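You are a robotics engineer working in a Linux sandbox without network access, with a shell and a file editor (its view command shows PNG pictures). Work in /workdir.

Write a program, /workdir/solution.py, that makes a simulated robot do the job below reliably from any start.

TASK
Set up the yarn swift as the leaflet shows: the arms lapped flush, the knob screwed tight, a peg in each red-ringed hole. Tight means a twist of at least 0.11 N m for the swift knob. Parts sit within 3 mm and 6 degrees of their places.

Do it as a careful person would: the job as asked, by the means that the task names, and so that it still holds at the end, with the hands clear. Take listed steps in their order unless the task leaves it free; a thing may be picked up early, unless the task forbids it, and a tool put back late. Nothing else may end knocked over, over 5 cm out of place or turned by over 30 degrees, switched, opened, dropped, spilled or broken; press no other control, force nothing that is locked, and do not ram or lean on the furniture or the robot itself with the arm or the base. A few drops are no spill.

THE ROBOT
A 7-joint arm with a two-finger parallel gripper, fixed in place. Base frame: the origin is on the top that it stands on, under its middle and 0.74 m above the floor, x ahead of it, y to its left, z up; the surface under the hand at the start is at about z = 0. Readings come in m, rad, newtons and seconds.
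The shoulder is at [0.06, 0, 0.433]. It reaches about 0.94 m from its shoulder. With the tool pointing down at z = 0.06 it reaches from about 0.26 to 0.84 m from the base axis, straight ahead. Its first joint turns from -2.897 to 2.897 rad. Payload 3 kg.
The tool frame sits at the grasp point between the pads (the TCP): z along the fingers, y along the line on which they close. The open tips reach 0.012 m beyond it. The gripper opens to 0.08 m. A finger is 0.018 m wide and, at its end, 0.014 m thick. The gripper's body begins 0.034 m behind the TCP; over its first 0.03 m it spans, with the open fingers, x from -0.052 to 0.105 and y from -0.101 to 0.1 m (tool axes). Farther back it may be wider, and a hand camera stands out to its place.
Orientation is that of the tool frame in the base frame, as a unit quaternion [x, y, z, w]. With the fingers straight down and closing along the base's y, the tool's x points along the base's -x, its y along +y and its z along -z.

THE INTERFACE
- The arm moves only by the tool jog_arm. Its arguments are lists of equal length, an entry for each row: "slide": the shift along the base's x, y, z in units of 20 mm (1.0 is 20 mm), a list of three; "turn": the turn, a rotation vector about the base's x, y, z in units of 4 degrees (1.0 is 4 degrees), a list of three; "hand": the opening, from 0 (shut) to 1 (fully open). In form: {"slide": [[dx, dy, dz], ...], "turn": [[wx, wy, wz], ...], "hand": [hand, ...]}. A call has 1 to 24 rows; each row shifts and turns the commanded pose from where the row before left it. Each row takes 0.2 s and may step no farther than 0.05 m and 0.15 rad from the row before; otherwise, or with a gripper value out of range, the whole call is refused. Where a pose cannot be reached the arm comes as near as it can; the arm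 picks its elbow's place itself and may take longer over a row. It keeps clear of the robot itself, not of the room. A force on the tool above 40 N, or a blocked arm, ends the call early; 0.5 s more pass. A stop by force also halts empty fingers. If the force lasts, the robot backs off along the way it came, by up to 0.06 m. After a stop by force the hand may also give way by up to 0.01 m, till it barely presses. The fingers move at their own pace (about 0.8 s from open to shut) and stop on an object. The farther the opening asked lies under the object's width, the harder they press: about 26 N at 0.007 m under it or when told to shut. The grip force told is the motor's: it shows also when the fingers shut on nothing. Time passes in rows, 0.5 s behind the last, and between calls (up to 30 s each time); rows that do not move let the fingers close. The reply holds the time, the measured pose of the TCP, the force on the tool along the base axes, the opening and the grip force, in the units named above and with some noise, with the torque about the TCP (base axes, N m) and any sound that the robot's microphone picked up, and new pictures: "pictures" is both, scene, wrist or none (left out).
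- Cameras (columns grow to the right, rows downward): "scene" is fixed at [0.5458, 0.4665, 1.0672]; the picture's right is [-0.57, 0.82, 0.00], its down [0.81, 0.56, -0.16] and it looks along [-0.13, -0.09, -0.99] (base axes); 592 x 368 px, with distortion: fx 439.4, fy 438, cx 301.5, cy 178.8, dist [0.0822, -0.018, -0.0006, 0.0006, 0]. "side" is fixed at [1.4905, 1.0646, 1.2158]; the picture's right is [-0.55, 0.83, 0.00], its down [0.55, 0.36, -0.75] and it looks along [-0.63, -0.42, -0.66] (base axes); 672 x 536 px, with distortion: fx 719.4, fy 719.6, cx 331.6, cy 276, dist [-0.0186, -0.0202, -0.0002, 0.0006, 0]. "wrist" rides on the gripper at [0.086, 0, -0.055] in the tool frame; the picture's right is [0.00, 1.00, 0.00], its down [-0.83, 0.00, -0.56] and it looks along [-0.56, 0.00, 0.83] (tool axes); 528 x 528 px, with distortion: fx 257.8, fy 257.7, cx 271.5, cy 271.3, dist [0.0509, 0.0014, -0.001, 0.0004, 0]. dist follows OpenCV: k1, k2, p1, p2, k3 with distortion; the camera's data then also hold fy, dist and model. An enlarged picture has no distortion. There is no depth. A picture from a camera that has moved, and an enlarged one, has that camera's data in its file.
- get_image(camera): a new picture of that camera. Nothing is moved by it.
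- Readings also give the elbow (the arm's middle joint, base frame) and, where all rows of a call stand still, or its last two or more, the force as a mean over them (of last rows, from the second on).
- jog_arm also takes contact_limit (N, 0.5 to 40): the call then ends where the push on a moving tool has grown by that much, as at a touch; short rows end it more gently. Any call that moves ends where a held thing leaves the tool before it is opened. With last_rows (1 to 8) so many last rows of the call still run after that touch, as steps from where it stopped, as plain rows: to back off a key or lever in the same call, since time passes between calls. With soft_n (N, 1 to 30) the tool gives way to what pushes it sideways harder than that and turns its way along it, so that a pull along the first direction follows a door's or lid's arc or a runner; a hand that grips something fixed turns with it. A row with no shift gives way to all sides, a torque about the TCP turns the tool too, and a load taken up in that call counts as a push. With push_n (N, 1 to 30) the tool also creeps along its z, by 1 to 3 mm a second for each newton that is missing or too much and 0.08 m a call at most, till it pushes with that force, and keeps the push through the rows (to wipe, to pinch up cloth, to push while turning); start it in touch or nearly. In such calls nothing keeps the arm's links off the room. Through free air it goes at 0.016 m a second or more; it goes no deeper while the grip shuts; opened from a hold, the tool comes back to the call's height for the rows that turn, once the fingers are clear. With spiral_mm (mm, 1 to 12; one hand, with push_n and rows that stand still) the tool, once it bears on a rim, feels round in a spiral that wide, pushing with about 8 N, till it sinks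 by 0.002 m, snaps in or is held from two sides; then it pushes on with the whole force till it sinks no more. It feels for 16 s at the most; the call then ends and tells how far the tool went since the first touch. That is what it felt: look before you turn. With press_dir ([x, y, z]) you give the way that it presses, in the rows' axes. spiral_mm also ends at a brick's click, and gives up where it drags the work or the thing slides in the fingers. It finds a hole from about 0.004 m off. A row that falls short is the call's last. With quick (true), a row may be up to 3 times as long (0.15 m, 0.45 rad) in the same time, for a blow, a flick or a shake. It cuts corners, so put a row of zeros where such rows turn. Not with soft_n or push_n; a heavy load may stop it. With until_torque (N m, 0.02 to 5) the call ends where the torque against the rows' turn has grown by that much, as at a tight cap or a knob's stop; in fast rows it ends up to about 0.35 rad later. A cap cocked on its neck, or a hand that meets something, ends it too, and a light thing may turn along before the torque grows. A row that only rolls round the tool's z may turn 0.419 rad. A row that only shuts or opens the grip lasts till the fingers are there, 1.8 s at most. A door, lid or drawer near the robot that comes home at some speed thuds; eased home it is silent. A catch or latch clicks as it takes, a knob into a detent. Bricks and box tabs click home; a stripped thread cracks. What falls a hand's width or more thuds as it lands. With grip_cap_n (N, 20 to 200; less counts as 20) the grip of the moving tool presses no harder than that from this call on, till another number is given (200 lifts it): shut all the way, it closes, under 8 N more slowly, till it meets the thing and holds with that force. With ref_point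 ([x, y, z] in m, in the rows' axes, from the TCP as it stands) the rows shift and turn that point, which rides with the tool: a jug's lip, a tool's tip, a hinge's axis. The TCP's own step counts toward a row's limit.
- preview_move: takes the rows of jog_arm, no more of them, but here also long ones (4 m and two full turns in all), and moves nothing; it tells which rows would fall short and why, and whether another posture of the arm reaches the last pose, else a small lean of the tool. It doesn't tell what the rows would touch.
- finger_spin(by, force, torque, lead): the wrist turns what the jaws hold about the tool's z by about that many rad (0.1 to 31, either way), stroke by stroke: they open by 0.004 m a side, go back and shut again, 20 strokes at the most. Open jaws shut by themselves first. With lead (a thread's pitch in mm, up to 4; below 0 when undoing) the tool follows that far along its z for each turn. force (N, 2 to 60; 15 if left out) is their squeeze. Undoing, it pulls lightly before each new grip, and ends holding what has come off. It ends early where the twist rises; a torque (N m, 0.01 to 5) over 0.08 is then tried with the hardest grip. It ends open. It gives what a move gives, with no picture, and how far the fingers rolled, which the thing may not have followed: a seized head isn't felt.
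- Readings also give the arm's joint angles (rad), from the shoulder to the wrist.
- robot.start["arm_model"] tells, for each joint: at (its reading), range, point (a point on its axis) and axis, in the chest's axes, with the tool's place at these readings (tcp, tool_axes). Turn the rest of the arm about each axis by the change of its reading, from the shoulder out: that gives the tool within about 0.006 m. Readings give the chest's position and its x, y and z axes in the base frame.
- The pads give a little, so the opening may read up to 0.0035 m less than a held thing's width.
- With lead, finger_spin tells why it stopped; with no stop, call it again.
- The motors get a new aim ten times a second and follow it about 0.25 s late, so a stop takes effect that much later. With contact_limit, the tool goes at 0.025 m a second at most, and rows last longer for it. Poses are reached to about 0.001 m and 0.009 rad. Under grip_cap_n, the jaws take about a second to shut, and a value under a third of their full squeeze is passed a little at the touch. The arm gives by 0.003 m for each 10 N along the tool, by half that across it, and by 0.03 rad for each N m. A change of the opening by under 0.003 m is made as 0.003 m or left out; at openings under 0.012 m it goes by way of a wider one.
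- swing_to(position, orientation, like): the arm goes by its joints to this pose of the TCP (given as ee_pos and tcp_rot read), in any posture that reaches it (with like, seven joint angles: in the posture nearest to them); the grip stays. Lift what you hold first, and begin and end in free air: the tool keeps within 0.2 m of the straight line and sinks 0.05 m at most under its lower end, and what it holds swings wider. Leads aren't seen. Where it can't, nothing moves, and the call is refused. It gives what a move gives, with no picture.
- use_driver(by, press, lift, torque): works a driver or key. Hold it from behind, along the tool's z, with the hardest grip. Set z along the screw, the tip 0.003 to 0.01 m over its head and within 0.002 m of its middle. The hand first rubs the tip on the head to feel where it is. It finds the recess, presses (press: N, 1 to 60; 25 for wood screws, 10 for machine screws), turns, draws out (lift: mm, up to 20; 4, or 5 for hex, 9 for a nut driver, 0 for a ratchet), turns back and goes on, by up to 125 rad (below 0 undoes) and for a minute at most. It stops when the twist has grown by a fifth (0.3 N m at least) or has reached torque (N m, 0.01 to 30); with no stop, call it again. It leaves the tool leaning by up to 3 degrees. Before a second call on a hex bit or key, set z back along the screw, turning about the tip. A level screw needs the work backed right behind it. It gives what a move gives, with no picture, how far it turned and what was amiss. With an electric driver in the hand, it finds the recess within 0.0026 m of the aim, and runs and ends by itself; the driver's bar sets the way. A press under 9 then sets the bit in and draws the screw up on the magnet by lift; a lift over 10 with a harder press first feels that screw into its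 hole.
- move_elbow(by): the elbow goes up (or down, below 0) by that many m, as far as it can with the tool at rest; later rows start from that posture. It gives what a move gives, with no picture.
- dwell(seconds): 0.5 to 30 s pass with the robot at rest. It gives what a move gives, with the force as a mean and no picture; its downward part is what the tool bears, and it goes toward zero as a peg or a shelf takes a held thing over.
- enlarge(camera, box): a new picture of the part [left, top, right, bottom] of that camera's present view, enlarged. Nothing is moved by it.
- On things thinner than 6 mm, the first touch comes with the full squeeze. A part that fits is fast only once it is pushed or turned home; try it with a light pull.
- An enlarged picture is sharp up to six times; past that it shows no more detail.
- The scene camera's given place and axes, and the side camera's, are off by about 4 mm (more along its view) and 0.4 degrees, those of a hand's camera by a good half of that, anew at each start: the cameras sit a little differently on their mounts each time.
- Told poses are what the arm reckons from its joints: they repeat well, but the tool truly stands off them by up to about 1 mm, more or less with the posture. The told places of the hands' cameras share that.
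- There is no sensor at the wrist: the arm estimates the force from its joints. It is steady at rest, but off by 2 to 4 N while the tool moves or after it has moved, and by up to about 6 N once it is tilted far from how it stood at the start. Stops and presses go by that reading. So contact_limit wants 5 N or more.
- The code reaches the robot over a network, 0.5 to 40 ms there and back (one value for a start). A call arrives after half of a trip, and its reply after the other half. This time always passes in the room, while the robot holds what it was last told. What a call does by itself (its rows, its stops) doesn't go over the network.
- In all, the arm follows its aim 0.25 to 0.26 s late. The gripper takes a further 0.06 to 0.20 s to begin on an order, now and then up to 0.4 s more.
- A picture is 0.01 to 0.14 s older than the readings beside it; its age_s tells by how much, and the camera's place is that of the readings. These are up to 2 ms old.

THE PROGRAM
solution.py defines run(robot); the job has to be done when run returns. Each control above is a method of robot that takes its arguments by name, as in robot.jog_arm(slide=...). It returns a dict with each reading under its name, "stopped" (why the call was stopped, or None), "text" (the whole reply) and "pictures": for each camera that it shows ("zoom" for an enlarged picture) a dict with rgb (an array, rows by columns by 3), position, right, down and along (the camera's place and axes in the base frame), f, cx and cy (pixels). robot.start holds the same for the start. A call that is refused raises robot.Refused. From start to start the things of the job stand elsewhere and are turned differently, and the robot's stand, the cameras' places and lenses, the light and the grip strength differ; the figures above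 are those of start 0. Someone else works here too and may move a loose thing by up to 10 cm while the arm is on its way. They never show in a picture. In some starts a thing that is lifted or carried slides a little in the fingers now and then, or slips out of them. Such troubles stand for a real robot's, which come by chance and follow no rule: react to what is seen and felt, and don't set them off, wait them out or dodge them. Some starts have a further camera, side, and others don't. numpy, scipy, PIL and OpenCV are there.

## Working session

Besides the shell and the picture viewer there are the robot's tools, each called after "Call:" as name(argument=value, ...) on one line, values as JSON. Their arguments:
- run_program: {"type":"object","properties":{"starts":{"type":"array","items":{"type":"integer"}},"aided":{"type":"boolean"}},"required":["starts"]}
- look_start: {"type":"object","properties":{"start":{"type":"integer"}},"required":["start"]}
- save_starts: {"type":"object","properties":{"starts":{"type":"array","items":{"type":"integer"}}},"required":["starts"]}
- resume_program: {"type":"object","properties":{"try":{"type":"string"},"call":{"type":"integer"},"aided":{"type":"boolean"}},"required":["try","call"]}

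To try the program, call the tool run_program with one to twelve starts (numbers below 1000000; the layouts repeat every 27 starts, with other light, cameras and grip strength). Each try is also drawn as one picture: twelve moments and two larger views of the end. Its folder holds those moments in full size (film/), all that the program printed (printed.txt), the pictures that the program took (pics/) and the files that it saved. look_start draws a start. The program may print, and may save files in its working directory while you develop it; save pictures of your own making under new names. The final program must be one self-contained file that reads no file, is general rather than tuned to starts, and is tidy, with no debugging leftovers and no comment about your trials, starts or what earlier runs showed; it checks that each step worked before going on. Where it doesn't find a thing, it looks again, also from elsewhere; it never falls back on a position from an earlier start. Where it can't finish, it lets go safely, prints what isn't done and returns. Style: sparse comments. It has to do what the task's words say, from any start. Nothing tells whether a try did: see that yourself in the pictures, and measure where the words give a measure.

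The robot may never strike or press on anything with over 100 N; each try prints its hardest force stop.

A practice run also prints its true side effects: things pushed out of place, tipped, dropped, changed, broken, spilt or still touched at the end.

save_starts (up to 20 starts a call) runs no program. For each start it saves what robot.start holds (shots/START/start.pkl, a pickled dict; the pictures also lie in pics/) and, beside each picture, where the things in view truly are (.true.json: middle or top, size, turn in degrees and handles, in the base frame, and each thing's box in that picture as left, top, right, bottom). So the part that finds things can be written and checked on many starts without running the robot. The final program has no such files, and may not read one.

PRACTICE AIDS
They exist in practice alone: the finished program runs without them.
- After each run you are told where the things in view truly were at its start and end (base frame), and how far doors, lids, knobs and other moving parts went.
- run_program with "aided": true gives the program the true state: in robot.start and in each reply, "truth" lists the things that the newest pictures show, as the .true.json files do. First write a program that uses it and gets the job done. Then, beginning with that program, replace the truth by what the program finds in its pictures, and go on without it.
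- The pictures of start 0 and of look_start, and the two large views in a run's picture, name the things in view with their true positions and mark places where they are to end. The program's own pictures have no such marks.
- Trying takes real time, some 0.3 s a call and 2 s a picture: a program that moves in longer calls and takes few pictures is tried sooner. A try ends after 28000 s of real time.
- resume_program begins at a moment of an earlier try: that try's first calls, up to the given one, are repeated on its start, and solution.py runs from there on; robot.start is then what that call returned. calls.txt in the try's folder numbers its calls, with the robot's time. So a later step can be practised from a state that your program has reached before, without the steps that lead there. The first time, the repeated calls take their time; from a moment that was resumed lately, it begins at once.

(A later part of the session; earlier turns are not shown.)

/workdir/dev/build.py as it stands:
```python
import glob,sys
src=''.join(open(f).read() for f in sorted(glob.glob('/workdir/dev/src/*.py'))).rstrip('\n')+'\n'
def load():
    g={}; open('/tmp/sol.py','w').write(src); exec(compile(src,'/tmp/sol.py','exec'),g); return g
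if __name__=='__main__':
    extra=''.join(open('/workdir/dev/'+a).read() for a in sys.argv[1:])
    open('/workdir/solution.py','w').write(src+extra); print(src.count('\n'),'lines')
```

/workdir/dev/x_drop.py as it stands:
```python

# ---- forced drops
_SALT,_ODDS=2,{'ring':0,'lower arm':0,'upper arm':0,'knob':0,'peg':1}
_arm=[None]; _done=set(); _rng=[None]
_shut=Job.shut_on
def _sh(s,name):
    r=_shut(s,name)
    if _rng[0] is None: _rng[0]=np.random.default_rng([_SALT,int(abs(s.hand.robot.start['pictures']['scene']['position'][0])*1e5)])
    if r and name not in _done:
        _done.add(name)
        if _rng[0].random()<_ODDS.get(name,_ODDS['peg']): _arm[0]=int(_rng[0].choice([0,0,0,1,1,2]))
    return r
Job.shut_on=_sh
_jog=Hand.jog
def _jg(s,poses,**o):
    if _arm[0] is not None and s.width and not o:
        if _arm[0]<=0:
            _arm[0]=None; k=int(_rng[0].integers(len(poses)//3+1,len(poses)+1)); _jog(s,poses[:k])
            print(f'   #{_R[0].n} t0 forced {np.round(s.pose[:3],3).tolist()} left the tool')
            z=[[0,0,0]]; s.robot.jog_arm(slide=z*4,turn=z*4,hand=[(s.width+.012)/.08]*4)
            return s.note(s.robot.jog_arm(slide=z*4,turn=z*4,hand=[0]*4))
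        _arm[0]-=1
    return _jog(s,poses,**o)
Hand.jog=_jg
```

```bash
cd /workdir/dev; cat src/g_scout.py
```

```text
# ---------------------------------------------------------------- finding things

MIDDLE, HIGH = np.array([0.4, 0.0, 0.0]), 0.42
PARKS = poses_of(SHOULDER * FLAT + UP * HIGH + 0.4 * spin(UP, np.linspace(-1.5, 1.5, 7))[..., 0],
                 np.linspace(-1.5, 1.5, 7), 0.0)
ON_TABLE = np.array([0.02, 0.02, 0, 0, 0, 0.2])
LEAFLETS, LOOSE = ('leaflet', 'second leaflet'), (*ARMS, 'ring', 'knob')


class Scout:
    """Moves about the table and keeps track of the parts."""

    def __init__(self, robot):
        self.hand = Hand(robot)
        self.bench = Bench(self.hand.chain)
        self.at = self.bench.at
        self.holding, self.held, self.built = None, None, ['foot']
        self.racked, self.room, self.arms_told_apart = list(PEGS), None, False

    @property
    def load(self):
        return [(self.held, KINDS[self.holding].box)] if self.holding else []

    def travel(self, goal):
        """Go to a pose in free air, leaving room for the held part to slide or sag on the way."""
        sag = Frame((0, 0, 0.01), turn([0, -0.2 * (self.holding in ARMS), 0]))
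        sagged = [(sag @ held, box) for held, box in self.load]
        up, across, down = self.bench.route(self.hand.pose, goal, max(self.hand.opening, self.hand.asked), self.load, sagged)
        if len(across) > 4:
            self.hand.follow(up)
            self.hand.swing(across)
            self.hand.follow(down)
        else:
            self.hand.follow(up, across, down)
        if length((self.hand.pose - goal)[:4]) > 0.004:
            self.hand.move(goal)

    def hide_others(self, view, skip, level=0.0):
        """Hide what may stand in front of something that lies at this level."""
        bodies = [frame(KINDS[name].bulk) for name, frame in self.at.items() if name not in skip]
        if self.holding:
            bodies.append((self.hand.tool @ self.held)(KINDS[self.holding].bulk))
        for body in bodies:
            if body[:, 2].max() > level + 0.003:
                view.hide(body if body[:, 2].min() > level - 0.003 else body[body[:, 2] > level + 0.003],
                          int(np.clip(0.002 * view.zoom(body), 2, 30)))
        return view

    def sightings(self, view, name, patterns, least, middle=MIDDLE, half=0.9):
        """The places in a view that look like a part, the likeliest first."""
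        self.hide_others(view, [name] + self.racked * (name == 'rack') + ['foot', 'rack'] * (name in ('ring', 'knob', *PEGS)))
        for leaflet in LEAFLETS & self.bench.fixtures.keys():
            view.hide(self.bench.fixtures[leaflet][0])
        return [frame for pattern in patterns for score, frame in search(view, pattern, middle, half) if score > least]

    def slot(self, peg):
        return self.at['rack'] @ Frame((RACK_SLOTS[PEGS.index(peg)], 0, RACK_SEAT))

    def put(self, name, frame):
        self.at[name] = frame
        if name == 'rack':
            self.at.update({peg: self.slot(peg) for peg in self.racked})

    def clear_overview(self):
        """The scene camera's view, with what the robot hides filled in from other postures."""
        view = self.hand.overview()
        joints, masks = self.hand.chain.solve(PARKS)[0], []
        for posture in joints:
            blank = copy(view)
            blank.seen = view.whole
            self.hand.hide_robot(blank, posture)
            masks.append(blank.seen)
        for _ in range(2):
            gains = np.array([np.mean(mask * (1 - view.seen)) for mask in masks])
            if gains.max() < 0.004:
                break
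            detour = abs(azimuth(PARKS) - azimuth(self.hand.pose))
            self.travel(PARKS[np.argmax(gains - 0.001 * detour)])
            other = self.hand.overview()
            fresh = other.seen > view.seen
            view.rgb[fresh], view.seen[fresh] = other.rgb[fresh], 1
        return view

    def survey(self):
        """Note what the scene camera shows. Returns its view."""
        self.hand.follow([within_reach(raised(self.hand.pose, max(HIGH - self.hand.pose[2], 0)))])
        view = self.clear_overview()
        for name, least in zip(LEAFLETS, (0.18, 0.35)):
            score, frame = search(view, LEAFLET_PATTERN, MIDDLE, 0.95, 0.01)[0]
            if score > least:
                frame = fit([view], LEAFLET, frame, [0.02, 0.02, 0, 0, 0, 0.1], 0.025)[0]
                self.bench.fixtures[name] = frame(LEAFLET_BULK), 0.012
                view.hide(frame(LEAFLET.solids[0][1]))
        for name in ('foot', 'rack', *LOOSE):
            for frame in self.sightings(view, name, KINDS[name].patterns[:1], 0.45 if name in ARMS else 0.72)[:1]:
                self.put(name, frame)
        return view

    def note_clutter(self, view):
        """Anything else of wood or brass on the table counts as an obstacle."""
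        count, cell = 95, 0.01
        table = ground_plan(view, view.colour('table'), MIDDLE, count, cell) > 0.5
        _, labels, sizes, _ = cv2.connectedComponentsWithStats(cv2.erode(np.uint8(table), np.ones((3, 3))))
        top = np.zeros(table.shape, np.uint8)
        cv2.fillConvexPoly(top, cv2.convexHull(cv2.findNonZero(np.uint8(labels == 1 + np.argmax(sizes[1:, 4])))), 1)
        things = (ground_plan(view, view.colour('dark wood'), MIDDLE, count, cell, 0.02) > 0.5) & (top > 0)
        points = MIDDLE + np.c_[(np.argwhere(things) - count) * cell, np.zeros(things.sum())]
        points = points[self.bench.gap(points) > 0.03] if len(points) else points
        if len(points):
            self.bench.fixtures['clutter'] = np.vstack([points[::2] + UP * z for z in (0.02, 0.06, 0.095)]), 0.008

    def hover(self, point, height, swing=0.0):
        """Go above a point (beside it, with an arm in the hand), turning by about `swing` either way."""
        for level in np.arange(height, HIGH + 0.08, 0.07):
            poses = poses_of(point * FLAT + UP * level, AROUND[::3], 0.0)
            poses[:, :3] += 0.13 * (self.holding in ARMS) * tool_axes(poses)[..., 1]
            poses = within_reach(poses)
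            costs = self.bench.cost(poses, 0.08, load=self.load)
            costs += (0.3 + swing) * abs(abs(poses[:, 3] - self.hand.pose[3]) - swing)
            if costs.min() < BLOCKED:
                return self.travel(poses[np.argmin(costs)])

    def lookouts(self, last):
        """Views from more and more places, each with the square that is worth searching in it."""
        if last:
            self.hover(last.p, 0.3)
            yield self.hand.look(), last.p, 0.25
        yield self.clear_overview(), MIDDLE, 0.9
        if last:
            self.spin_cross(lambda bench, angle: BLOCKED * max(0.5 - abs(angle), 0))
            self.hover(last.p, 0.3, 2.0)
            yield self.hand.look(), last.p, 0.25
        for radius, angle in [(0.45, a) for a in np.linspace(-1.5, 1.5, 6)] + [(0.7, a) for a in np.linspace(1.4, -1.4, 7)]:
            point = SHOULDER * FLAT + radius * heading(angle)
            self.hover(point, HIGH)
            yield self.hand.look(), point, 0.4

    def find(self, name):
        """Look for a part that is not where it was thought to be, and tell how it lies."""
        kind, last = KINDS[name], self.at.get(name)
        known = [frame.p for frame in self.at.values()]
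        self.at.pop(name, None)
        self.racked = [peg for peg in self.racked if peg != name]
        if name in PEGS and self.identify(name, self.trace_peg(last(kind.centre))):
            return None
        for view, middle, half in self.lookouts(last):
            places = self.sightings(view, name, kind.patterns, 0.5, middle, half)
            for place in [place for place in places if not known or length(known - place.p).min() < 0.4][:3]:
                if not kind.width:
                    return self.put(name, place)
                if self.identify(name, self.trace_peg(place.p) if name in PEGS else kind.rests(place)):
                    return None
        raise Trouble(f'the {name} is nowhere to be seen')

    def trace_peg(self, point):
        """The frames, head or tenon first, of a stray rod near a point that looks blue from three sides."""
        def blueness(points):
            return sum(sample(field, view.project(points.reshape(len(points), -1, 3))) for view, field in fields)

        fields = []
        for swing in (0.0, 1.5, 3.0):
            self.hover(point, 0.24, swing)
            view = self.hide_others(self.hand.look(), [name for name in self.at if name not in PEGS])
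            blue = np.uint8(view.colour('blue') * view.seen > 0.5)
            other = self.hide_others(view, ['foot', 'rack']).seen * (1 - blue)
            fields.append((view, np.minimum(cv2.distanceTransform(blue, cv2.DIST_L2, 3), 6) - 4 * other))
        cells = point * FLAT + grid(*[np.arange(-30, 30) * 0.004] * 2, np.arange(2, 32) * 0.004)
        centres = cells[np.argsort(-blueness(cells.reshape(60, -1, 3)).ravel())[:400]]
        axes = Rotation.random(600, 0).as_matrix()
        rods = centres[:, None, None] + axes[:, None, :, 2] * np.linspace(-0.036, 0.042, 7)[:, None]
        scores = blueness(rods).reshape(rods.shape[:3]).mean(2) - 99 * (rods[..., 2].min(2) < 0.002)
        k, turned = np.unravel_index(np.argmax(scores), scores.shape)
        frame, centre = Frame(centres[k], axes[turned]), KINDS[PEGS[0]].centre
        return [frame @ Frame(R=turn([0, pitch, 0])) @ Frame(-centre) for pitch in (0, np.pi) if scores.max() > 4]

    def identify(self, name, guesses):
        """Tell from two sides which guess of a part's frame is right. Returns whether any is."""
        def score(frame):
            return np.mean([view.match(kind.shape, frame, 0.0006) for view in views])

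        if not guesses:
            return False
        kind, views = KINDS[name], []
        centre = guesses[0](kind.centre)
        for swing in (0.0, 2.0):
            self.hover(centre, centre[2] + 0.15, swing)
            views.append(self.hide_others(self.hand.zoom(centre, kind.radius + 0.035), [name], max(centre[2], 0.024)))
        level = sorted((fit(views, kind.shape, guess, ON_TABLE, 0.015)[0] for guess in guesses), key=score)
        leaning = max((fit(views, kind.shape, frame, [0.01] * 3 + [0.15] * 3, 0.01)[0] for frame in level[-2:]), key=score)
        frame = leaning if score(leaning) > score(level[-1]) + 0.1 else level[-1]
        lowest = frame(kind.bulk)[:, 2].min()
        if score(frame) > 0.6:
            self.at[name] = Frame(-UP * lowest * (lowest < 0.002)) @ frame
        return score(frame) > 0.6

    def inspect(self, name):
        self.hover(self.at[name](KINDS[name].centre), 0.17)
        if not self.locate(name):
            self.find(name)

    def calibrate(self):
        """Find how the hand camera sits on its mount, from several looks at the foot."""
        for _ in range(3):
            foot = self.at['foot']
            yaws = azimuth(foot.p) + np.linspace(-1.7, 3.2, 13)
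            low = within_reach(poses_of(foot.p + UP * 0.115, yaws, 0.0))
            costs = self.bench.cost(low, 0.08, ['foot'])
            first = np.argmin(costs[:-8] + costs[4:-4] + costs[8:])
            order = [first, first + 4, first + 8][::1 if self.hand.pose[3] < low[first + 4, 3] else -1]
            views = []
            for k, lift in zip(np.repeat(order, 2), (0.13, 0, 0, 0.13, 0.13, 0)):
                self.travel(within_reach(raised(low[k], lift)))
                views.append(self.hide_others(self.hand.look(), ['foot']))
            frame, quality, shift = fit(views, FOOT, foot, ON_TABLE, 0.025, camera_slack=[0.003] * 3 + [0.005] * 3)
            if quality > 0.6:
                self.hand.wrist_shift = shift
                self.at['foot'] = frame
                return
            self.find('foot')
        raise Trouble('the foot cannot be measured')

    def measure_rack(self):
        for _ in range(3):
            self.hover(self.at['rack'].p, 0.21)
            if self.locate_rack(self.at['rack'].p, 0.11):
                return
            self.find('rack')
        raise Trouble('the rack cannot be measured')

    def find_missing(self, *names):
        for name in names:
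            if name not in self.at:
                self.find(name)

    def take_bearings(self):
        """Survey the table; the foot and the rack, measured from near by, then correct the rest."""
        view = self.survey()
        self.find_missing('foot', 'rack')
        rough = dict(self.at)
        self.calibrate()
        self.measure_rack()
        offsets = [self.at[name].p - rough[name].p for name in ('foot', 'rack')]
        offset = np.mean([offset for offset in offsets if length(offset) < 0.02] or [np.zeros(3)], axis=0)
        self.hand.scene_shift, view.camera = offset, Frame(offset) @ view.camera
        self.at.update({name: Frame(offset) @ frame for name, frame in self.at.items() if name in LOOSE})
        self.bench.fixtures.update({name: (cloud + offset, margin)
                                    for name, (cloud, margin) in self.bench.fixtures.items() if name in LEAFLETS})
        self.find_missing(*LOOSE)
        self.at.update(zip(ARMS, sorted((self.at[arm] for arm in ARMS), key=lambda arm: length(arm.p - self.at['foot'].p))))
        self.note_clutter(view)
        self.room = Delaunay(np.vstack([frame(KINDS[name].bulk) for name, frame in self.at.items()])[:, :2])

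    def locate(self, name):
        """Measure a loose part from just above it. Returns whether it is there."""
        kind, guess = KINDS[name], self.at[name]
        if name in self.racked:
            return self.locate_rack(guess.p, 0.075)
        if name in ARMS and abs(guess.R[2, 2]) > 0.7:
            return self.locate_arm(name)
        view = self.hide_others(self.hand.zoom(guess(kind.centre), kind.radius + 0.025), [name], guess(kind.bulk)[:, 2].min())
        frame, quality, _ = fit([view], kind.shape, guess, ON_TABLE, 0.015)
        if quality > 0.55:
            self.at[name] = frame
        return quality > 0.55

    def locate_arm(self, name):
        """Measure an arm and see which way its notch faces; the first one seen tells the two apart."""
        shape, hub, rough = KINDS[name].shape, HUBS[name], self.at[name]
        level = rough(ARM_BULK)[:, 2].min()
        wide = self.hide_others(self.hand.look(), [name], level)
        rough = fit([wide], shape, rough, [0.01, 0.02, 0, 0, 0, 0.1], 0.015, rough.R)[0]
        close = self.hide_others(self.hand.zoom(rough(KINDS[name].centre) + UP * 0.005, 0.03), [name], rough.p[2] + 0.009 * rough.R[2, 2])
        if sample(close.seen, close.project(rough(grid([-NOTCH, 0, NOTCH], [0], [0.009])))[None]).min() < 1:
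            return False
        for guess in (rough, rough @ OVERTURNED):
            starts = [guess @ Frame((along, 0, 0)) for along in np.linspace(-0.015, 0.015, 21)]
            starts.sort(key=lambda start: -close.match(hub, start, 0.001))
            frame = max((fit([wide, close], shape, start, [0.005, 0.002, 0, 0, 0, 0.02], 0.002, guess.R)[0] for start in starts[:2]),
                        key=lambda frame: close.match(hub, frame))
            if close.match(hub, frame) > 0.6:
                self.at[name] = frame
                if frame.R[2, 2] < 0 and not self.arms_told_apart:
                    self.at.update(zip(ARMS, (self.at[ARMS[1]], frame @ OVERTURNED)))
                self.arms_told_apart = True
                return True
        return False

    def locate_rack(self, point, radius):
        shape = Shape([(colour, points + [x, 0, RACK_SEAT]) for peg, x in zip(PEGS, RACK_SLOTS) if peg in self.racked
                       for colour, points in SEATED_PEG.solids])
        view = self.hide_others(self.hand.zoom(point * FLAT + UP * 0.07, radius), ['rack', *self.racked], 0.03)
        slack = [0.01, 0.01, 0, 0, 0, 0.05 * (len(self.racked) > 1)]
        rack, quality, _ = max((fit([view], shape, self.at['rack'] @ Frame(shift), slack, 0.008)
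                                for shift in grid([0, -0.008, 0.008], [0, -0.008, 0.008], [0])), key=lambda result: result[1])
        if quality > 0.5:
            self.put('rack', rack)
        return quality > 0.5

    def measure_held(self):
        """How the part lies in the fingers now; it can slide and pivot between the pads."""
        kind, peg = KINDS[self.holding], self.holding in PEGS
        part = tool_frame(self.hand.pose) @ self.held
        views = [self.hand.zoom(part(UP * z), 0.035) for z in ((0.02, 0.08) if peg else kind.middle[2:])]
        if self.holding in ARMS:
            views.append(self.hand.look())
        tool, best = self.hand.tool, (0, self.held)
        pitches = np.arange(-8, 6) * 0.15 if self.holding in ARMS else np.arange(-3, 4) * 0.1
        for sink, pitch in sorted(product((0, 0.005, 0.01), pitches), key=lambda slide: slide[0] + 0.03 * abs(slide[1])):
            guess = Frame(-UP * sink) @ tool @ Frame(R=turn([0, pitch, 0])) @ self.held
            frame = fit(views, kind.shape, guess, [0.003, 0.0007, 0.003, 0.004, 0.06, 0.006], 0.005, tool.R)[0]
            quality, held = np.mean([view.match(kind.shape, frame) for view in views]), tool.inverse() @ frame
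            slide = length((held(kind.middle) - self.held(kind.middle)) * [1, 1, 0.4]) * (self.holding not in ARMS)
            if quality > 0.55 and quality - 20 * slide > best[0]:
                best = quality - 20 * slide, held
            if quality > 0.85:
                break
        self.held = best[1]
        return best[0] > 0

    def measure_foot(self):
        view = self.hide_others(self.hand.look(), ['foot'])
        frame, quality, _ = fit([view], FOOT, self.at['foot'], ON_TABLE, 0.012)
        if quality > 0.5:
            self.move_swift(frame.p)
        return quality > 0.5

    def move_swift(self, point):
        offset = Frame(point - self.at['foot'].p)
        self.at.update({name: offset @ self.at[name] for name in self.built})

    def measure_cross(self, name, focus=None, turns=(0,)):
        """Measure how a mounted arm has turned and dipped on the spindle."""
        old = self.at[name]
        views = [self.hand.look()]
        if focus is not None:
            views.append(self.hand.zoom(old(focus), 0.04))
        for view in views:
            self.hide_others(view, [name], CROSS_TOP - 0.005)
        frame, quality, _ = max((fit(views, KINDS[name].shape, old @ upright((0, 0, 0), yaw),
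                                     [0.0007, 0.0007, 0.0007, 0.03, 0.05, 0.1], 0.012, old.R) for yaw in turns),
                                key=lambda result: result[1])
        if quality > 0.55:
            change = frame @ old.inverse()
            self.at.update({part: change @ self.at[part] for part in self.built if part in ARMS + PEGS})
        return quality > 0.55

    def find_swift(self):
        """Look for the foot and what is on it again, after it has been shifted or spun."""
        for _ in range(3):
            self.hover(self.at['foot'].p, 0.26)
            if self.measure_foot():
                if 'lower arm' not in self.built or self.measure_cross('lower arm', turns=np.arange(-8, 9) * 0.1):
                    return
            places = {name: self.at.pop(name) for name in self.built}
            self.at['foot'] = places['foot']
            self.find('foot')
            point = self.at['foot'].p
            self.at.update(places)
            self.move_swift(point)
        raise Trouble('the swift cannot be measured')

    def spin_cross(self, effort):
        """Spin the cross by one of its arms, where that lowers effort(bench, angle) enough."""
        def spun(angle):
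            change = upright(hub, angle) @ Frame(-hub)
            return self.bench.supposing({part: change @ self.at[part] for part in parts})

        def carried(angle):
            return np.c_[upright(hub, angle)(handles[:, :3] - hub), handles[:, 3] + angle, handles[:, 4]]

        parts = [part for part in self.built if part in ARMS + PEGS and part in self.at]
        if not parts:
            return
        hub = self.at['foot'].p
        handles = np.vstack([fan(self.at[arm]((x, 0, 0.0145)), bearing(self.at[arm].R[:, 0]) + AROUND[::18], TILTS[:5])
                             for arm in parts if arm in ARMS for x in (-0.07, 0.07)])
        costs, best = self.bench.approach_costs(handles, 0.036, ARMS), (effort(self.bench, 0) - 100, 0, None)
        for sense in (1, -1):
            totals = costs.copy()
            for angle in sense * AROUND[1:19]:
                bench = spun(angle)
                totals += bench.cost(carried(angle), 0.036, ARMS) / 5
                if min(bench.clearances(arm, [bench.at[arm]], self.built)[0] for arm in parts if arm in ARMS) < 0.008:
                    break
                if totals.min() < 100 and totals.min() + 10 * abs(angle) < best[0] - 30:
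                    best = min(best, (effort(bench, angle) + totals.min() + 10 * abs(angle), angle, np.argmin(totals)), key=lambda plan: plan[0])
        _, angle, choice = best
        if angle:
            self.hand.asked = 0.036
            self.travel(shaft(handles[choice])[-1])
            if not self.hand.feel(shaft(handles[choice])[::-1], 10):
                self.hand.feel([carried(step)[choice] for step in np.linspace(0, angle, 18)], 15)
                self.at.update(spun(self.hand.pose[3] - handles[choice, 3]).at)
            self.hand.rise()
            self.find_swift()
```

```bash
cd /workdir/dev; cat src/h_job.py
```

```text
# ---------------------------------------------------------------- handling

REGRASP, DRAG = 200.0, 600.0
SEATS = {'ring': RING_SEAT, 'lower arm': ARM_SEAT, 'upper arm': ARM_SEAT, 'knob': THREAD_START}
ENDS = (Frame(), upright((0, 0, 0), np.pi))
HOLES = tuple(product(ARMS, (-PEG_RADIUS, PEG_RADIUS)))


class Handler(Scout):
    """Gets each part into the fingers in a way that lets it be set on its seat."""

    def __init__(self, robot):
        super().__init__(robot)
        self.angle, self.hole = 0.0, HOLES[0]

    def on_spindle(self, height, yaw=0.0):
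        return upright(self.at['foot'].p + UP * height, yaw)

    def crossed(self, angle):
        """The bench as it will be with both arms on."""
        return self.bench.supposing({arm: self.on_spindle(ARM_SEAT, angle + k * np.pi / 2) for k, arm in enumerate(ARMS)})

    def seat(self, name, at):
        if name in PEGS:
            arm, x = self.hole
            return upright(at[arm]((x, 0, 0.018)) * FLAT + UP * (CROSS_TOP - TENON), bearing(at[arm].R[:, 0]))
        return self.on_spindle(SEATS[name], bearing(at[ARMS[0]].R[:, 1]) if name == ARMS[1] else self.angle)

    def plan(self, bench, name):
        """The cost and the number of the best grasp, counting the placing that follows from it."""
        kind, frame = KINDS[name], bench.at[name]
        poses, sequels = grasps(kind, frame), {}
        costs = bench.grasp_costs(name) + 0.2 * abs(poses[:, 3] - self.hand.pose[3])
        for k in np.flatnonzero(costs < min(costs.min() + REGRASP, BLOCKED)):
            held = gripped(kind, poses[k], frame)
            tilt = round(upright_tilt(held), 1)
            if tilt not in sequels:
                sequels[tilt] = min(bench.placing_costs(name, held, self.seat(name, bench.at)).min(),
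                                    REGRASP + 100 * abs(tilt) * (name not in ARMS))
            costs[k] += sequels[tilt]
        return costs.min(), np.argmin(costs)

    def pick(self, name):
        for _ in range(10):
            cost, choice = self.plan(self.bench, name)
            if cost >= REGRASP:
                self.inspect(name)
                self.spin_cross(lambda bench, _: min(self.plan(bench, name)[0], DRAG + bench.press_costs(name).min()))
                cost, choice = self.plan(self.bench, name)
            if cost >= BLOCKED:
                self.drag(name)
            elif self.grasp(name, choice):
                return
        raise Trouble(f'the {name} could not be grasped')

    def grasp(self, name, choice):
        """Come down over a part, measuring it twice on the way, and take it by the chosen grasp.

        Returns False where the part turns out to lie otherwise than planned for.
        """
        kind, low = KINDS[name], 3 if name in PEGS else 2
        pose = grasps(kind, self.at[name])[choice]
        self.hand.asked = kind.opening
        self.travel(shaft(pose)[-1])
        for high in (True, False):
            seen = self.locate(name)
            aim = grasps(kind, self.at[name])[choice]
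            if (not seen or length((aim - pose) * [1, 1, 1, 0.1, 0]) > 0.012
                    or self.bench.approach_costs(aim[None], kind.opening, [name])[0] >= BLOCKED):
                break
            pose = aim
            if high and self.hand.feel(shaft(pose)[low:][::-1], 12):
                break
        else:
            self.hand.move(shaft(pose)[low], within=0.001)
            if self.take(name, pose):
                return True
            seen = False
        self.hand.follow(shaft(pose)[-1:])
        if not seen:
            self.find(name)
        return False

    def take(self, name, pose):
        """From just above the pose: go down, shut the fingers and lift. Returns whether they hold the part."""
        if not self.hand.feel([pose], 10):
            self.held = gripped(KINDS[name], self.hand.pose, self.at[name])
            self.shut_on(name)
        self.hand.rise()
        return self.holding is not None

    def shut_on(self, name):
        """Shut the fingers. Returns whether they hold the part; if not, they open again."""
        self.hand.grip(0.0)
        if abs(self.hand.opening - KINDS[name].width + 0.001) < 0.0025:
            self.hand.width, self.holding = self.hand.opening, name
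            self.racked = [peg for peg in self.racked if peg != name]
            del self.at[name]
        else:
            self.hand.grip(KINDS[name].opening)
        return self.holding is not None

    def release(self, frame):
        name, self.holding = self.holding, None
        self.at[name] = frame
        if name in PEGS and self.held(KINDS[name].middle)[2] > 0.0085 and frame.R[2, 2] > 0.9:
            self.wipe_off(name, frame.R[:, 0])
        else:
            self.hand.grip(KINDS[name].opening)
        self.hand.rise()

    def wipe_off(self, peg, along):
        """A peg whose head has slid down to the pads can cling to one; let its hole pull it off."""
        self.hand.grip(0.05)
        pose = self.hand.pose
        sides = pose + np.outer([0.016, -0.016], np.r_[along, 0, 0])
        for side in sides[self.bench.cost(sides, 0.05, [peg]) < BLOCKED]:
            self.hand.feel([side], 10)
        self.hand.follow([pose], step=0.008)

    def drag(self, name):
        """Draw a part to where it can be grasped, with the shut fingers pressed on it; an arm on edge topples."""
        kind, frame = KINDS[name], self.at[name]
        costs = self.bench.press_costs(name)
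        choices = np.argsort(costs)[:30]
        poses, best = presses(kind, frame)[choices], (BLOCKED, None, None)
        for span, angle in product((0.035, 0.07, 0.11), AROUND[::3]):
            pull = span * heading(angle)
            if self.bench.clearances(name, [Frame(pull * share) @ frame for share in (0.3, 0.6, 1)]).min() > 0.002:
                after, shift = self.bench.supposing({name: Frame(pull) @ frame}), np.r_[pull, 0, 0]
                totals = (costs[choices] + self.bench.cost(poses + shift / 2, 0.0, [name])
                          + after.approach_costs(poses + shift, 0.0, [name])) / 3
                totals += min(after.grasp_costs(name, TILTS[::3]).min(), REGRASP) + 40 * span
                totals += 500 * cKDTree(self.spots()).query((frame(kind.centre) + pull) * FLAT)[0]
                totals += 20 * (name in ARMS) * heading(angle) @ frame.R[:, 2]
                best = min(best, (totals.min(), poses[np.argmin(totals)], pull), key=lambda plan: plan[0])
        if best[0] >= BLOCKED / 3:
            raise Trouble(f'there is no room to get at the {name}')
        _, pose, pull = best
        self.hand.asked = 0.0
        self.travel(shaft(pose)[-1])
        if not self.hand.feel(shaft(pose)[1:][::-1], 12) and self.hand.feel([raised(pose, -0.012)], 5):
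            pressed = raised(self.hand.pose, -0.0015)
            self.hand.follow([pressed], [pressed + np.r_[pull, 0, 0]], step=0.005, contact_limit=35)
            self.at[name] = Frame((self.hand.pose - pressed)[:3] * FLAT) @ frame
        self.hand.rise()
        self.hand.asked = kind.opening
        self.inspect(name)

    def spots(self):
        """Points of the table among which the parts were laid out."""
        points = grid(np.arange(-0.3, 0.9, 0.025), np.arange(-0.9, 0.9, 0.025), [0])
        return points[self.room.find_simplex(points[:, :2]) >= 0]

    def put_down(self):
        """Lay the held part on a free spot, as nearly upright as can be and ready for its next grasp."""
        name, kind = self.holding, KINDS[self.holding]
        wanted = wrap(upright_tilt(self.held) - kind.pitches)
        tilts = np.clip(wanted, -0.5, 0.85)
        rest = np.argmin(np.maximum(abs(wanted - tilts), 0.4))
        overturned = name in ARMS and rest > 0
        bench = self.crossed(self.angle) if name == 'knob' and ARMS[1] not in self.built else self.bench
        spots = self.spots()
        spots = spots[np.argsort(abs(length((spots - SHOULDER) * FLAT) - 0.55) + length(spots - self.hand.pose[:3]) / 2)]
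        places = list(product(spots[bench.gap(spots) > 0.04], AROUND[::1 if name in ARMS else 4]))

        def frames(tilt):
            return [kind.lay(spot, tool_axes([0, 0, 0, yaw, tilt]) @ self.held.R) for spot, yaw in places]

        lying = frames(wanted[rest])
        inside = [self.room.find_simplex(frame(kind.box * [0.9, 0, 1])[:, :2]).min() >= 0 for frame in lying]
        places = [place for place, good in zip(places, inside & (bench.clearances(name, lying) > 0.015)) if good][:400]
        if not places:
            raise Trouble(f'there is no room to put the {name} down')
        lying = frames(wanted[rest])
        poses = poses_of([(frame @ self.held.inverse()).p for frame in frames(tilts[rest])],
                         np.array([yaw for _, yaw in places]), tilts[rest])
        costs = bench.approach_costs(poses, kind.opening, load=self.load) + 5 * length(poses[:, :3] - self.hand.pose[:3])
        if overturned:
            costs += np.minimum(*(self.somersault_costs(lying, end) for end in ENDS))
        best = (BLOCKED, None)
        for _ in range(10):
            k = np.argmin(costs)
            if costs[k] + 20 < best[0]:
                best = min(best, (costs[k] + (0 if overturned else self.plan(bench.supposing({name: lying[k]}), name)[0]), k),
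                           key=lambda plan: plan[0])
            costs[length((poses - poses[k]) * [1, 1, 0, 0.05 * (name != 'knob'), 0]) < 0.06] = np.inf
        choice = best[1]
        if choice is None:
            raise Trouble(f'there is no room to put the {name} down')
        self.travel(shaft(poses[choice])[-1])
        self.hand.feel([*shaft(poses[choice])[::-1], raised(poses[choice], -0.01)], 6)
        self.release(lying[choice])
        if kind.pitches[rest] or tilts[rest] != wanted[rest]:
            self.find(name)
        if overturned:
            self.overturn(name)

    def somersault_costs(self, frames, end):
        ways = np.array([somersault(frame @ end) for frame in frames])
        swing = np.vstack([(frame @ end)(grid(np.linspace(-0.42, 0.2, 12), [0], [0])) * FLAT + UP * 0.18 for frame in frames])
        return (self.bench.cost(ways.reshape(-1, 5), 0.05, ARMS).reshape(len(frames), -1).max(1)
                + crowding(self.bench.gap(swing) - 0.04).reshape(len(frames), -1).max(1))

    def overturn(self, name):
        """Turn an arm that lies with its notch the wrong way end over end."""
        self.inspect(name)
        frame = self.at[name]
        cost, end = min(((self.somersault_costs([frame], end)[0], end) for end in ENDS), key=lambda plan: plan[0])
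        if frame.R[2, 2] > -0.9 or cost >= BLOCKED:
            return
        way = somersault(frame @ end)
        self.hand.asked = KINDS[name].opening
        self.travel(shaft(way[0])[-1])
        self.hand.move(shaft(way[0])[2], within=0.001)
        if self.take(name, way[0]):
            self.hand.follow(way[1:3], way[3:4], step=0.02)
            self.hand.feel(way[4:], 20)
            self.release(frame @ OVERTURNED)
            self.inspect(name)


# ---------------------------------------------------------------- the job

class Job(Handler):
    """The steps of the leaflet."""

    def plan_cross(self):
        """Choose the cross's turn that leaves most room for all later steps."""
        def placing(bench, name, seat):
            kind, frame = KINDS[name], Frame(MIDDLE)
            return min(bench.placing_costs(name, gripped(kind, grasps(kind, frame, [0.0])[0], frame), seat).min(), 60)

        plans = []
        for angle in np.arange(12) * np.pi / 24:
            bench = self.crossed(angle)
            total = min(bench.grasp_costs('knob', TILTS[::3]).min(), 15)
            for arm in ARMS:
                total += 3 * placing(bench, arm, bench.at[arm]) + crowding(bench.clearances(arm, [bench.at[arm]], ['foot', 'ring', *ARMS])[0] / 3)
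            total += sum(placing(bench, PEGS[0], bench.at[arm] @ Frame((x, 0, 0.003))) for arm, x in HOLES)
            for yaw in (angle, angle + np.pi / 2):
                half_built = self.bench.supposing({ARMS[0]: self.on_spindle(ARM_SEAT, yaw)})
                plans.append((total + min(half_built.grasp_costs(ARMS[1], TILTS[:5]).min(), 60), yaw))
        self.angle = min(plans)[1]

    def prepare_cross(self):
        """Tell the arms apart, choose the cross's turn, and move the knob away if that would shut it in."""
        if not self.holding:
            self.inspect(ARMS[0])
            self.plan_cross()
            if self.crossed(self.angle).grasp_costs('knob').min() < self.bench.grasp_costs('knob').min() + 15:
                return True
            self.pick('knob')
        self.put_down()
        return True

    def measure_seat(self, name):
        if name in PEGS:
            arm, x = self.hole
            return self.measure_cross(arm, (x, 0, 0.018))
        return self.measure_foot() and (name != ARMS[1] or self.measure_cross(ARMS[0]))

    def insert(self):
        """Lower the held part onto its seat, aiming by the wrist camera.

        Returns False where the way that it is held leaves no room for that.
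        """
        name, kind = self.holding, KINDS[self.holding]
        depth = TENON + 0.004 if name in PEGS else SPINDLE_TOP - SEATS[name]
        lift = 0.02 if name in ARMS else 0.0
        for _ in range(8):
            seat = self.seat(name, self.at)
            poses, costs = placings(kind, self.held, seat), self.bench.placing_costs(name, self.held, seat)
            if name in PEGS:
                costs += 3 * abs(np.sin(poses[:, 3] - bearing(seat.R[:, 0])))
            choice = np.argmin(costs + 0.2 * abs(poses[:, 3] - self.hand.pose[3]))
            if costs[choice] >= BLOCKED:
                return False
            self.travel(within_reach(raised(poses[choice], depth + 0.014 + lift)))
            self.measure_held()
            if lift or abs(upright_tilt(self.held) - poses[choice, 4]) > 0.1:
                lift = 0.0
                continue
            if not self.measure_seat(name):
                self.find_swift()
                if name == ARMS[0]:
                    self.plan_cross()
                continue
            pose = placings(kind, self.held, self.seat(name, self.at))[choice]
            if length((pose - poses[choice]) * [1, 1, 1, 0.1, 0.1]) > 0.012:
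                continue
            self.hand.move(raised(pose, depth + 0.004), step=0.01, within=0.0004)
            for force in (6, 8):
                self.hand.feel([raised(pose, -0.004)], force)
                if self.hand.pose[2] - pose[2] < 0.0035:
                    return True
            self.hand.follow([raised(pose, depth + 0.014)], step=0.01)
        return False

    def bring(self, name):
        """Fetch a part and lower it onto its seat. Returns whether it is there, still held."""
        if not self.holding:
            self.pick(name)
        if self.insert():
            return True
        self.put_down()
        return False

    def leave(self):
        """Let go of the held part. Returns whether it is then seen on its seat."""
        def seat():
            return self.seat(name, self.at)

        def seated(frame):
            return length(frame.p - seat().p) < (0.005 if peg else 0.003) and frame.R[2, 2] > np.cos(0.1)

        name, peg = self.holding, self.holding in PEGS
        self.release(seat())
        views = [self.hand.zoom(seat().p + UP * (0.05 if peg else 0.01), 0.06)] + [self.hand.look() for _ in range(name in ARMS)]
        for view in views:
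            self.hide_others(view, [name], seat().p[2] + (0.025 if peg else 0.004))
        frame, quality, _ = fit(views, SEATED_PEG if peg else KINDS[name].shape, seat(), [0.0007, 0.0007, 0.005, 0.03, 0.03, 0.03], 0.006)
        if quality < 0.5 or not seated(frame):
            if self.shut_on(name):
                return False
            self.find_swift()
            self.track_down(name, seat().p)
            if not seated(self.at[name]):
                return False
        self.at[name] = seat()
        self.built.append(name)
        return True

    def mount(self, *names):
        """Seat the one of these parts that is easiest to take."""
        name = self.holding or min(names, key=lambda name: self.bench.grasp_costs(name, TILTS[::3]).min())
        return self.bring(name) and self.leave()

    def screw_on(self):
        """Bring the knob and screw it down the whole thread, from a square grasp on the spindle's axis."""
        if not self.bring('knob'):
            return False
        kind, pose, seat = KINDS['knob'], self.hand.pose, self.seat('knob', self.at)
        square = np.r_[grasps(kind, seat, [0.0])[0, :3], pose[3], 0]
        self.hand.width, self.holding, self.at['knob'] = 0.0, None, seat
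        if length((pose - square) * [1, 1, 0.5, 0, 0.06]) > 0.002:
            self.hand.grip(kind.opening)
            self.hand.move(square, step=0.008, within=0.0005)
        travel, thread = 0.0, THREAD_START - KNOB_SEAT
        for _ in range(5):
            reply = self.hand.robot.finger_spin(by=25, force=15, torque=KNOB_TORQUE, lead=THREAD_PITCH * 1000)
            self.hand.note(reply, touch=True)
            travel += THREAD_PITCH * reply['fingers rolled'] / (2 * np.pi)
            tight = 'torque asked for' in (reply['stopped'] or '')
            if tight or not travel:
                break
        self.hand.grip(kind.opening)
        self.hand.rise()
        if not tight:
            self.track_down('knob', seat.p)
            return False
        if travel < 0.85 * thread:
            raise Trouble('the knob jams before it is down')
        self.at['knob'] = self.on_spindle(KNOB_SEAT)
        self.built.append('knob')
        return True

    def track_down(self, name, point):
        """Find a part that was last near this point; it may lie on its seat."""
        seat, self.at[name] = self.seat(name, self.at), upright(point * FLAT)
        if length((point - seat.p) * FLAT) > 0.03 or not self.identify(name, [seat, Frame(UP * 0.009) @ seat]):
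            self.find(name)

    def persist(self, step, *names):
        """Repeat a step until it has worked; after a mishap, first see where things are now."""
        for _ in range(7):
            try:
                if step(*names):
                    return
            except Mishap as mishap:
                print(f'Trying again: {mishap}')
                self.hand.rise()
                if self.holding and not self.hand.width:
                    name, self.holding = self.holding, None
                    self.hand.grip(KINDS[name].opening)
                    self.track_down(name, (tool_frame(self.hand.pose) @ self.held)(KINDS[name].centre))
                self.find_swift()
        raise Trouble('a step failed again and again')

    def work(self):
        self.take_bearings()
        self.persist(self.mount, 'ring')
        self.persist(self.prepare_cross)
        for arm in ARMS:
            self.persist(self.mount, arm)
        self.persist(self.screw_on)
        for self.hole in HOLES:
            self.persist(self.mount, *(peg for peg in PEGS if peg not in self.built))

    def stand_down(self):
        """Let go of anything still held, and take the hand away."""
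        with suppress(Trouble, self.hand.robot.Refused):
            if self.holding and self.hand.width:
                self.put_down()
        with suppress(Trouble, self.hand.robot.Refused):
            if self.holding and self.hand.width:
                self.hand.feel([raised(self.hand.pose, -self.hand.pose[2])], 6)
        with suppress(Trouble, self.hand.robot.Refused):
            self.holding = None
            self.hand.grip(max(self.hand.asked, min(self.hand.opening + 0.019, 0.08)))
            self.hand.rise()
            self.hover(self.hand.pose[:3], 0.35)


def run(robot):
    job = Job(robot)
    try:
        job.work()
    except (Trouble, robot.Refused) as trouble:
        missing = [name for name in (*SEATS, *PEGS) if name not in job.built]
        print(f'Not done: {trouble}. Not fitted: {", ".join(missing)}.')
    job.stand_down()
```

```bash
cd /workdir/dev; cat dbg.py; python3 build.py dbg.py x_drop.py
```

```text
# ---- dev harness
import pickle as _pk, os as _os, time as _time, traceback as _tb, functools as _ft
np.set_printoptions(precision=4, suppress=True, linewidth=200)
class _Rec:
    def __init__(s, robot):
        s.r=robot; s.start=robot.start; s.Refused=robot.Refused; s.n=0; s.f=open('log.pkl','wb'); s.put('start',{},robot.start); s.truth={}; s.t=0
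    def put(s,name,kw,r):
        r=dict(r); r['pictures']={k:dict(v,rgb=cv2.imencode('.png',v['rgb'])[1]) for k,v in (r.get('pictures') or {}).items()}
        _pk.dump((name,kw,r),s.f); s.f.flush()
    def __getattr__(s,name):
        def call(**kw):
            r=getattr(s.r,name)(**kw); s.n+=1; s.put(name,kw,r); _note(s,name,kw,r); return r
        return call
def _note(s,name,kw,r):
    s.t=r.get('t',s.t)
    for t in r.get('truth') or []:
        o=s.truth.get(t['name'])
        if o and t['centre'][2]<.045 and t['name'] in('thrust ring','swift knob','swift foot') and length(np.subtract(o[0]['centre'],t['centre']))>.003 and o[0]['centre'][2]<.045: print(f'   #{s.n} MOVED',t['name'],o[0]['centre'],t['centre'])
    for n in set(t['name'] for t in r.get('truth') or []): s.truth[n]=[t for t in r['truth'] if t['name']==n]
    odd=[l for l in r['text'].split('\n') if 'reach' in l]
    if r.get('stopped') or odd or name=='finger_spin': print(f'   #{s.n} t{s.t} {name}',r.get('ee_pos'),'F',r.get('wrist_force'),'op',r.get('opening'),str(r.get('stopped'))[:90],[o[:120] for o in odd],r.get('fingers rolled',''),r.get('joint angles') if odd else '')
_R=[None]; _D=[0]
_print=print
def print(*a):
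    if type(_R[0]).__name__=='Replay': _print(*a)
    else:
        with open('log.txt','a') as f: _print(*a,file=f)
def _fr(f): return f'{np.round(f.p*1000,1)} y{np.degrees(bearing(f.R[:,0])):.1f} t{np.round(np.degrees(f.R[:2,2]),1)}'
def _trace(cls,name,after=None):
    old=getattr(cls,name)
    @_ft.wraps(old)
    def new(self,*a,**k):
        args=[x for x in a if isinstance(x,(str,float,int))]
        if not after: print(' '*_D[0]+f'> {name}{args} #{_R[0].n} t{_R[0].t}')
        _D[0]+=1
        try: r=old(self,*a,**k)
        finally: _D[0]-=1
        if after: print(' '*_D[0]+f'{name}{args} #{_R[0].n} ->',r if isinstance(r,(bool,np.bool_,float)) else '',after(self,*a))
        return r
    setattr(cls,name,new)
_fit=fit; _Q=[]; _F=[0]
def fit(views,shape,guess,*a,**k):
    r=_fit(views,shape,guess,*a,**k); _Q.append(round(float(r[1]),2))
    _F[0]=r[0]
    if 'HOOK' in globals(): HOOK(views,shape,guess,r)
    return r
def _q():
    q=list(_Q); _Q.clear(); return f'q{q}'
def _near(f,key):
    T=[t for n,l in _R[0].truth.items() if key.split()[-1] in n or key.split()[0] in n for t in l if 'lantern' not in n]
    if not T: return ''
    t=min(T,key=lambda t:length((np.array(t['centre'])-f.p)[:2])); return f" truth {t['centre']} y{t['yaw']} t{t['tilt']}"
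def _at(s,n): return (_fr(s.at[n])+_near(s.at[n],n) if n in s.at else 'none')+' '+_q()
for _n in ('survey','calibrate','pick','drag','put_down','insert','find','find_swift','screw_on','track_down','release','spin_cross','wipe_off','overturn','inspect','prepare_cross','mount','stand_down'): _trace(Job,_n)
_trace(Job,'survey',lambda s:''.join(f'\n    {n} {_fr(f)}' for n,f in s.at.items())+f'\n    fixtures {[(len(c),np.round(c.mean(0),2)) for c,m in list(s.bench.fixtures.values())[2:]]} '+_q())
_trace(Job,'calibrate',lambda s:f'{s.hand.wrist_shift.p*1000} {Rotation.from_matrix(s.hand.wrist_shift.R).as_rotvec()} '+_at(s,'foot'))
_trace(Job,'plan_cross',lambda s:f'{np.degrees(s.angle):.0f}')
_trace(Job,'locate',lambda s,n:_at(s,n)+f' pose {s.hand.pose} q3 {s.hand.state["joint angles"][2]}')
_trace(Job,'measure_held',lambda s:f'{np.round(s.held.p*1000,1)} up {np.round(np.degrees(s.held.R[:2,2]),1)} '+_q()+f' pose {s.hand.pose} q3 {s.hand.state["joint angles"][2]}')
_trace(Job,'measure_foot',lambda s:_at(s,'foot'))
_trace(Job,'measure_cross',lambda s,n,*a:_at(s,n))
_trace(Job,'leave',lambda s,*n:_q()+' fit '+_fr(_F[0]))
_trace(Job,'identify',lambda s,n,g:(_fr(s.at[n])+f' up {s.at[n].R[:,2]}'+_near(s.at[n],n) if n in s.at else 'none')+f' q{max(_Q)}'+_q()[:0])
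_trace(Job,'take_bearings',lambda s:f'scene {s.hand.scene_shift*1000} rack '+_at(s,'rack'))
_plan=Job.plan
def _pl(s,b,n):
    t=_time.process_time(); r=_plan(s,b,n)
    if b is s.bench: print(' '*_D[0]+f'plan {n} {r[0]:.1f} {grasps(KINDS[n],b.at[n])[r[1]]} cpu {_time.process_time()-t:.1f}')
    return r
Job.plan=_pl
_work=Job.work
def _wk(s):
    try: _work(s)
    except Exception as e:
        print(_tb.format_exc()[-600:]); _print(repr(e)[:200])
        for c in ('wrist','scene'): _R[0].get_image(camera=c)
        raise
Job.work=_wk
_run=run
def run(robot):
    _R[0]=robot if type(robot).__name__=='Replay' else _Rec(robot); t0=_time.process_time()
    try: _run(_R[0])
    except Exception as e:
        print(_tb.format_exc()[-700:]); _print(repr(e))
        for c in ('wrist','scene'): _R[0].get_image(camera=c)
        print([(t['name'],t['centre'],t['tilt']) for l in _R[0].truth.values() for t in l if 'lantern' not in t['name']])
    print('calls',_R[0].n,'t',_R[0].t,'cpu',round(_time.process_time()-t0))
def _dump(j):
    fr=lambda f:f and (f.p,f.R)
    return dict(start={k:v for k,v in _R[0].start.items() if k!='pictures'},at={k:fr(f) for k,f in j.at.items()},fix=j.bench.fixtures,held=fr(j.held),plain={k:getattr(j,k) for k in ('holding','built','angle','racked','room','arms_told_apart','hole')},
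          hand={k:getattr(j.hand,k) for k in ('scene_shift','tone','asked','width')},state={k:v for k,v in j.hand.state.items() if k!='pictures'},shift=fr(j.hand.wrist_shift),truth=_R[0].truth)
def _keep(name):
    old=getattr(Job,name)
    def new(s,*a):
        if type(_R[0]).__name__!='Replay':
            with open('states.pkl','ab') as f: _pk.dump((_R[0].n,name,_dump(s)),f)
        return old(s,*a)
    setattr(Job,name,new)
for _n in ('persist','pick','insert','put_down','drag','track_down','overturn'): _keep(_n)
1718 lines
```

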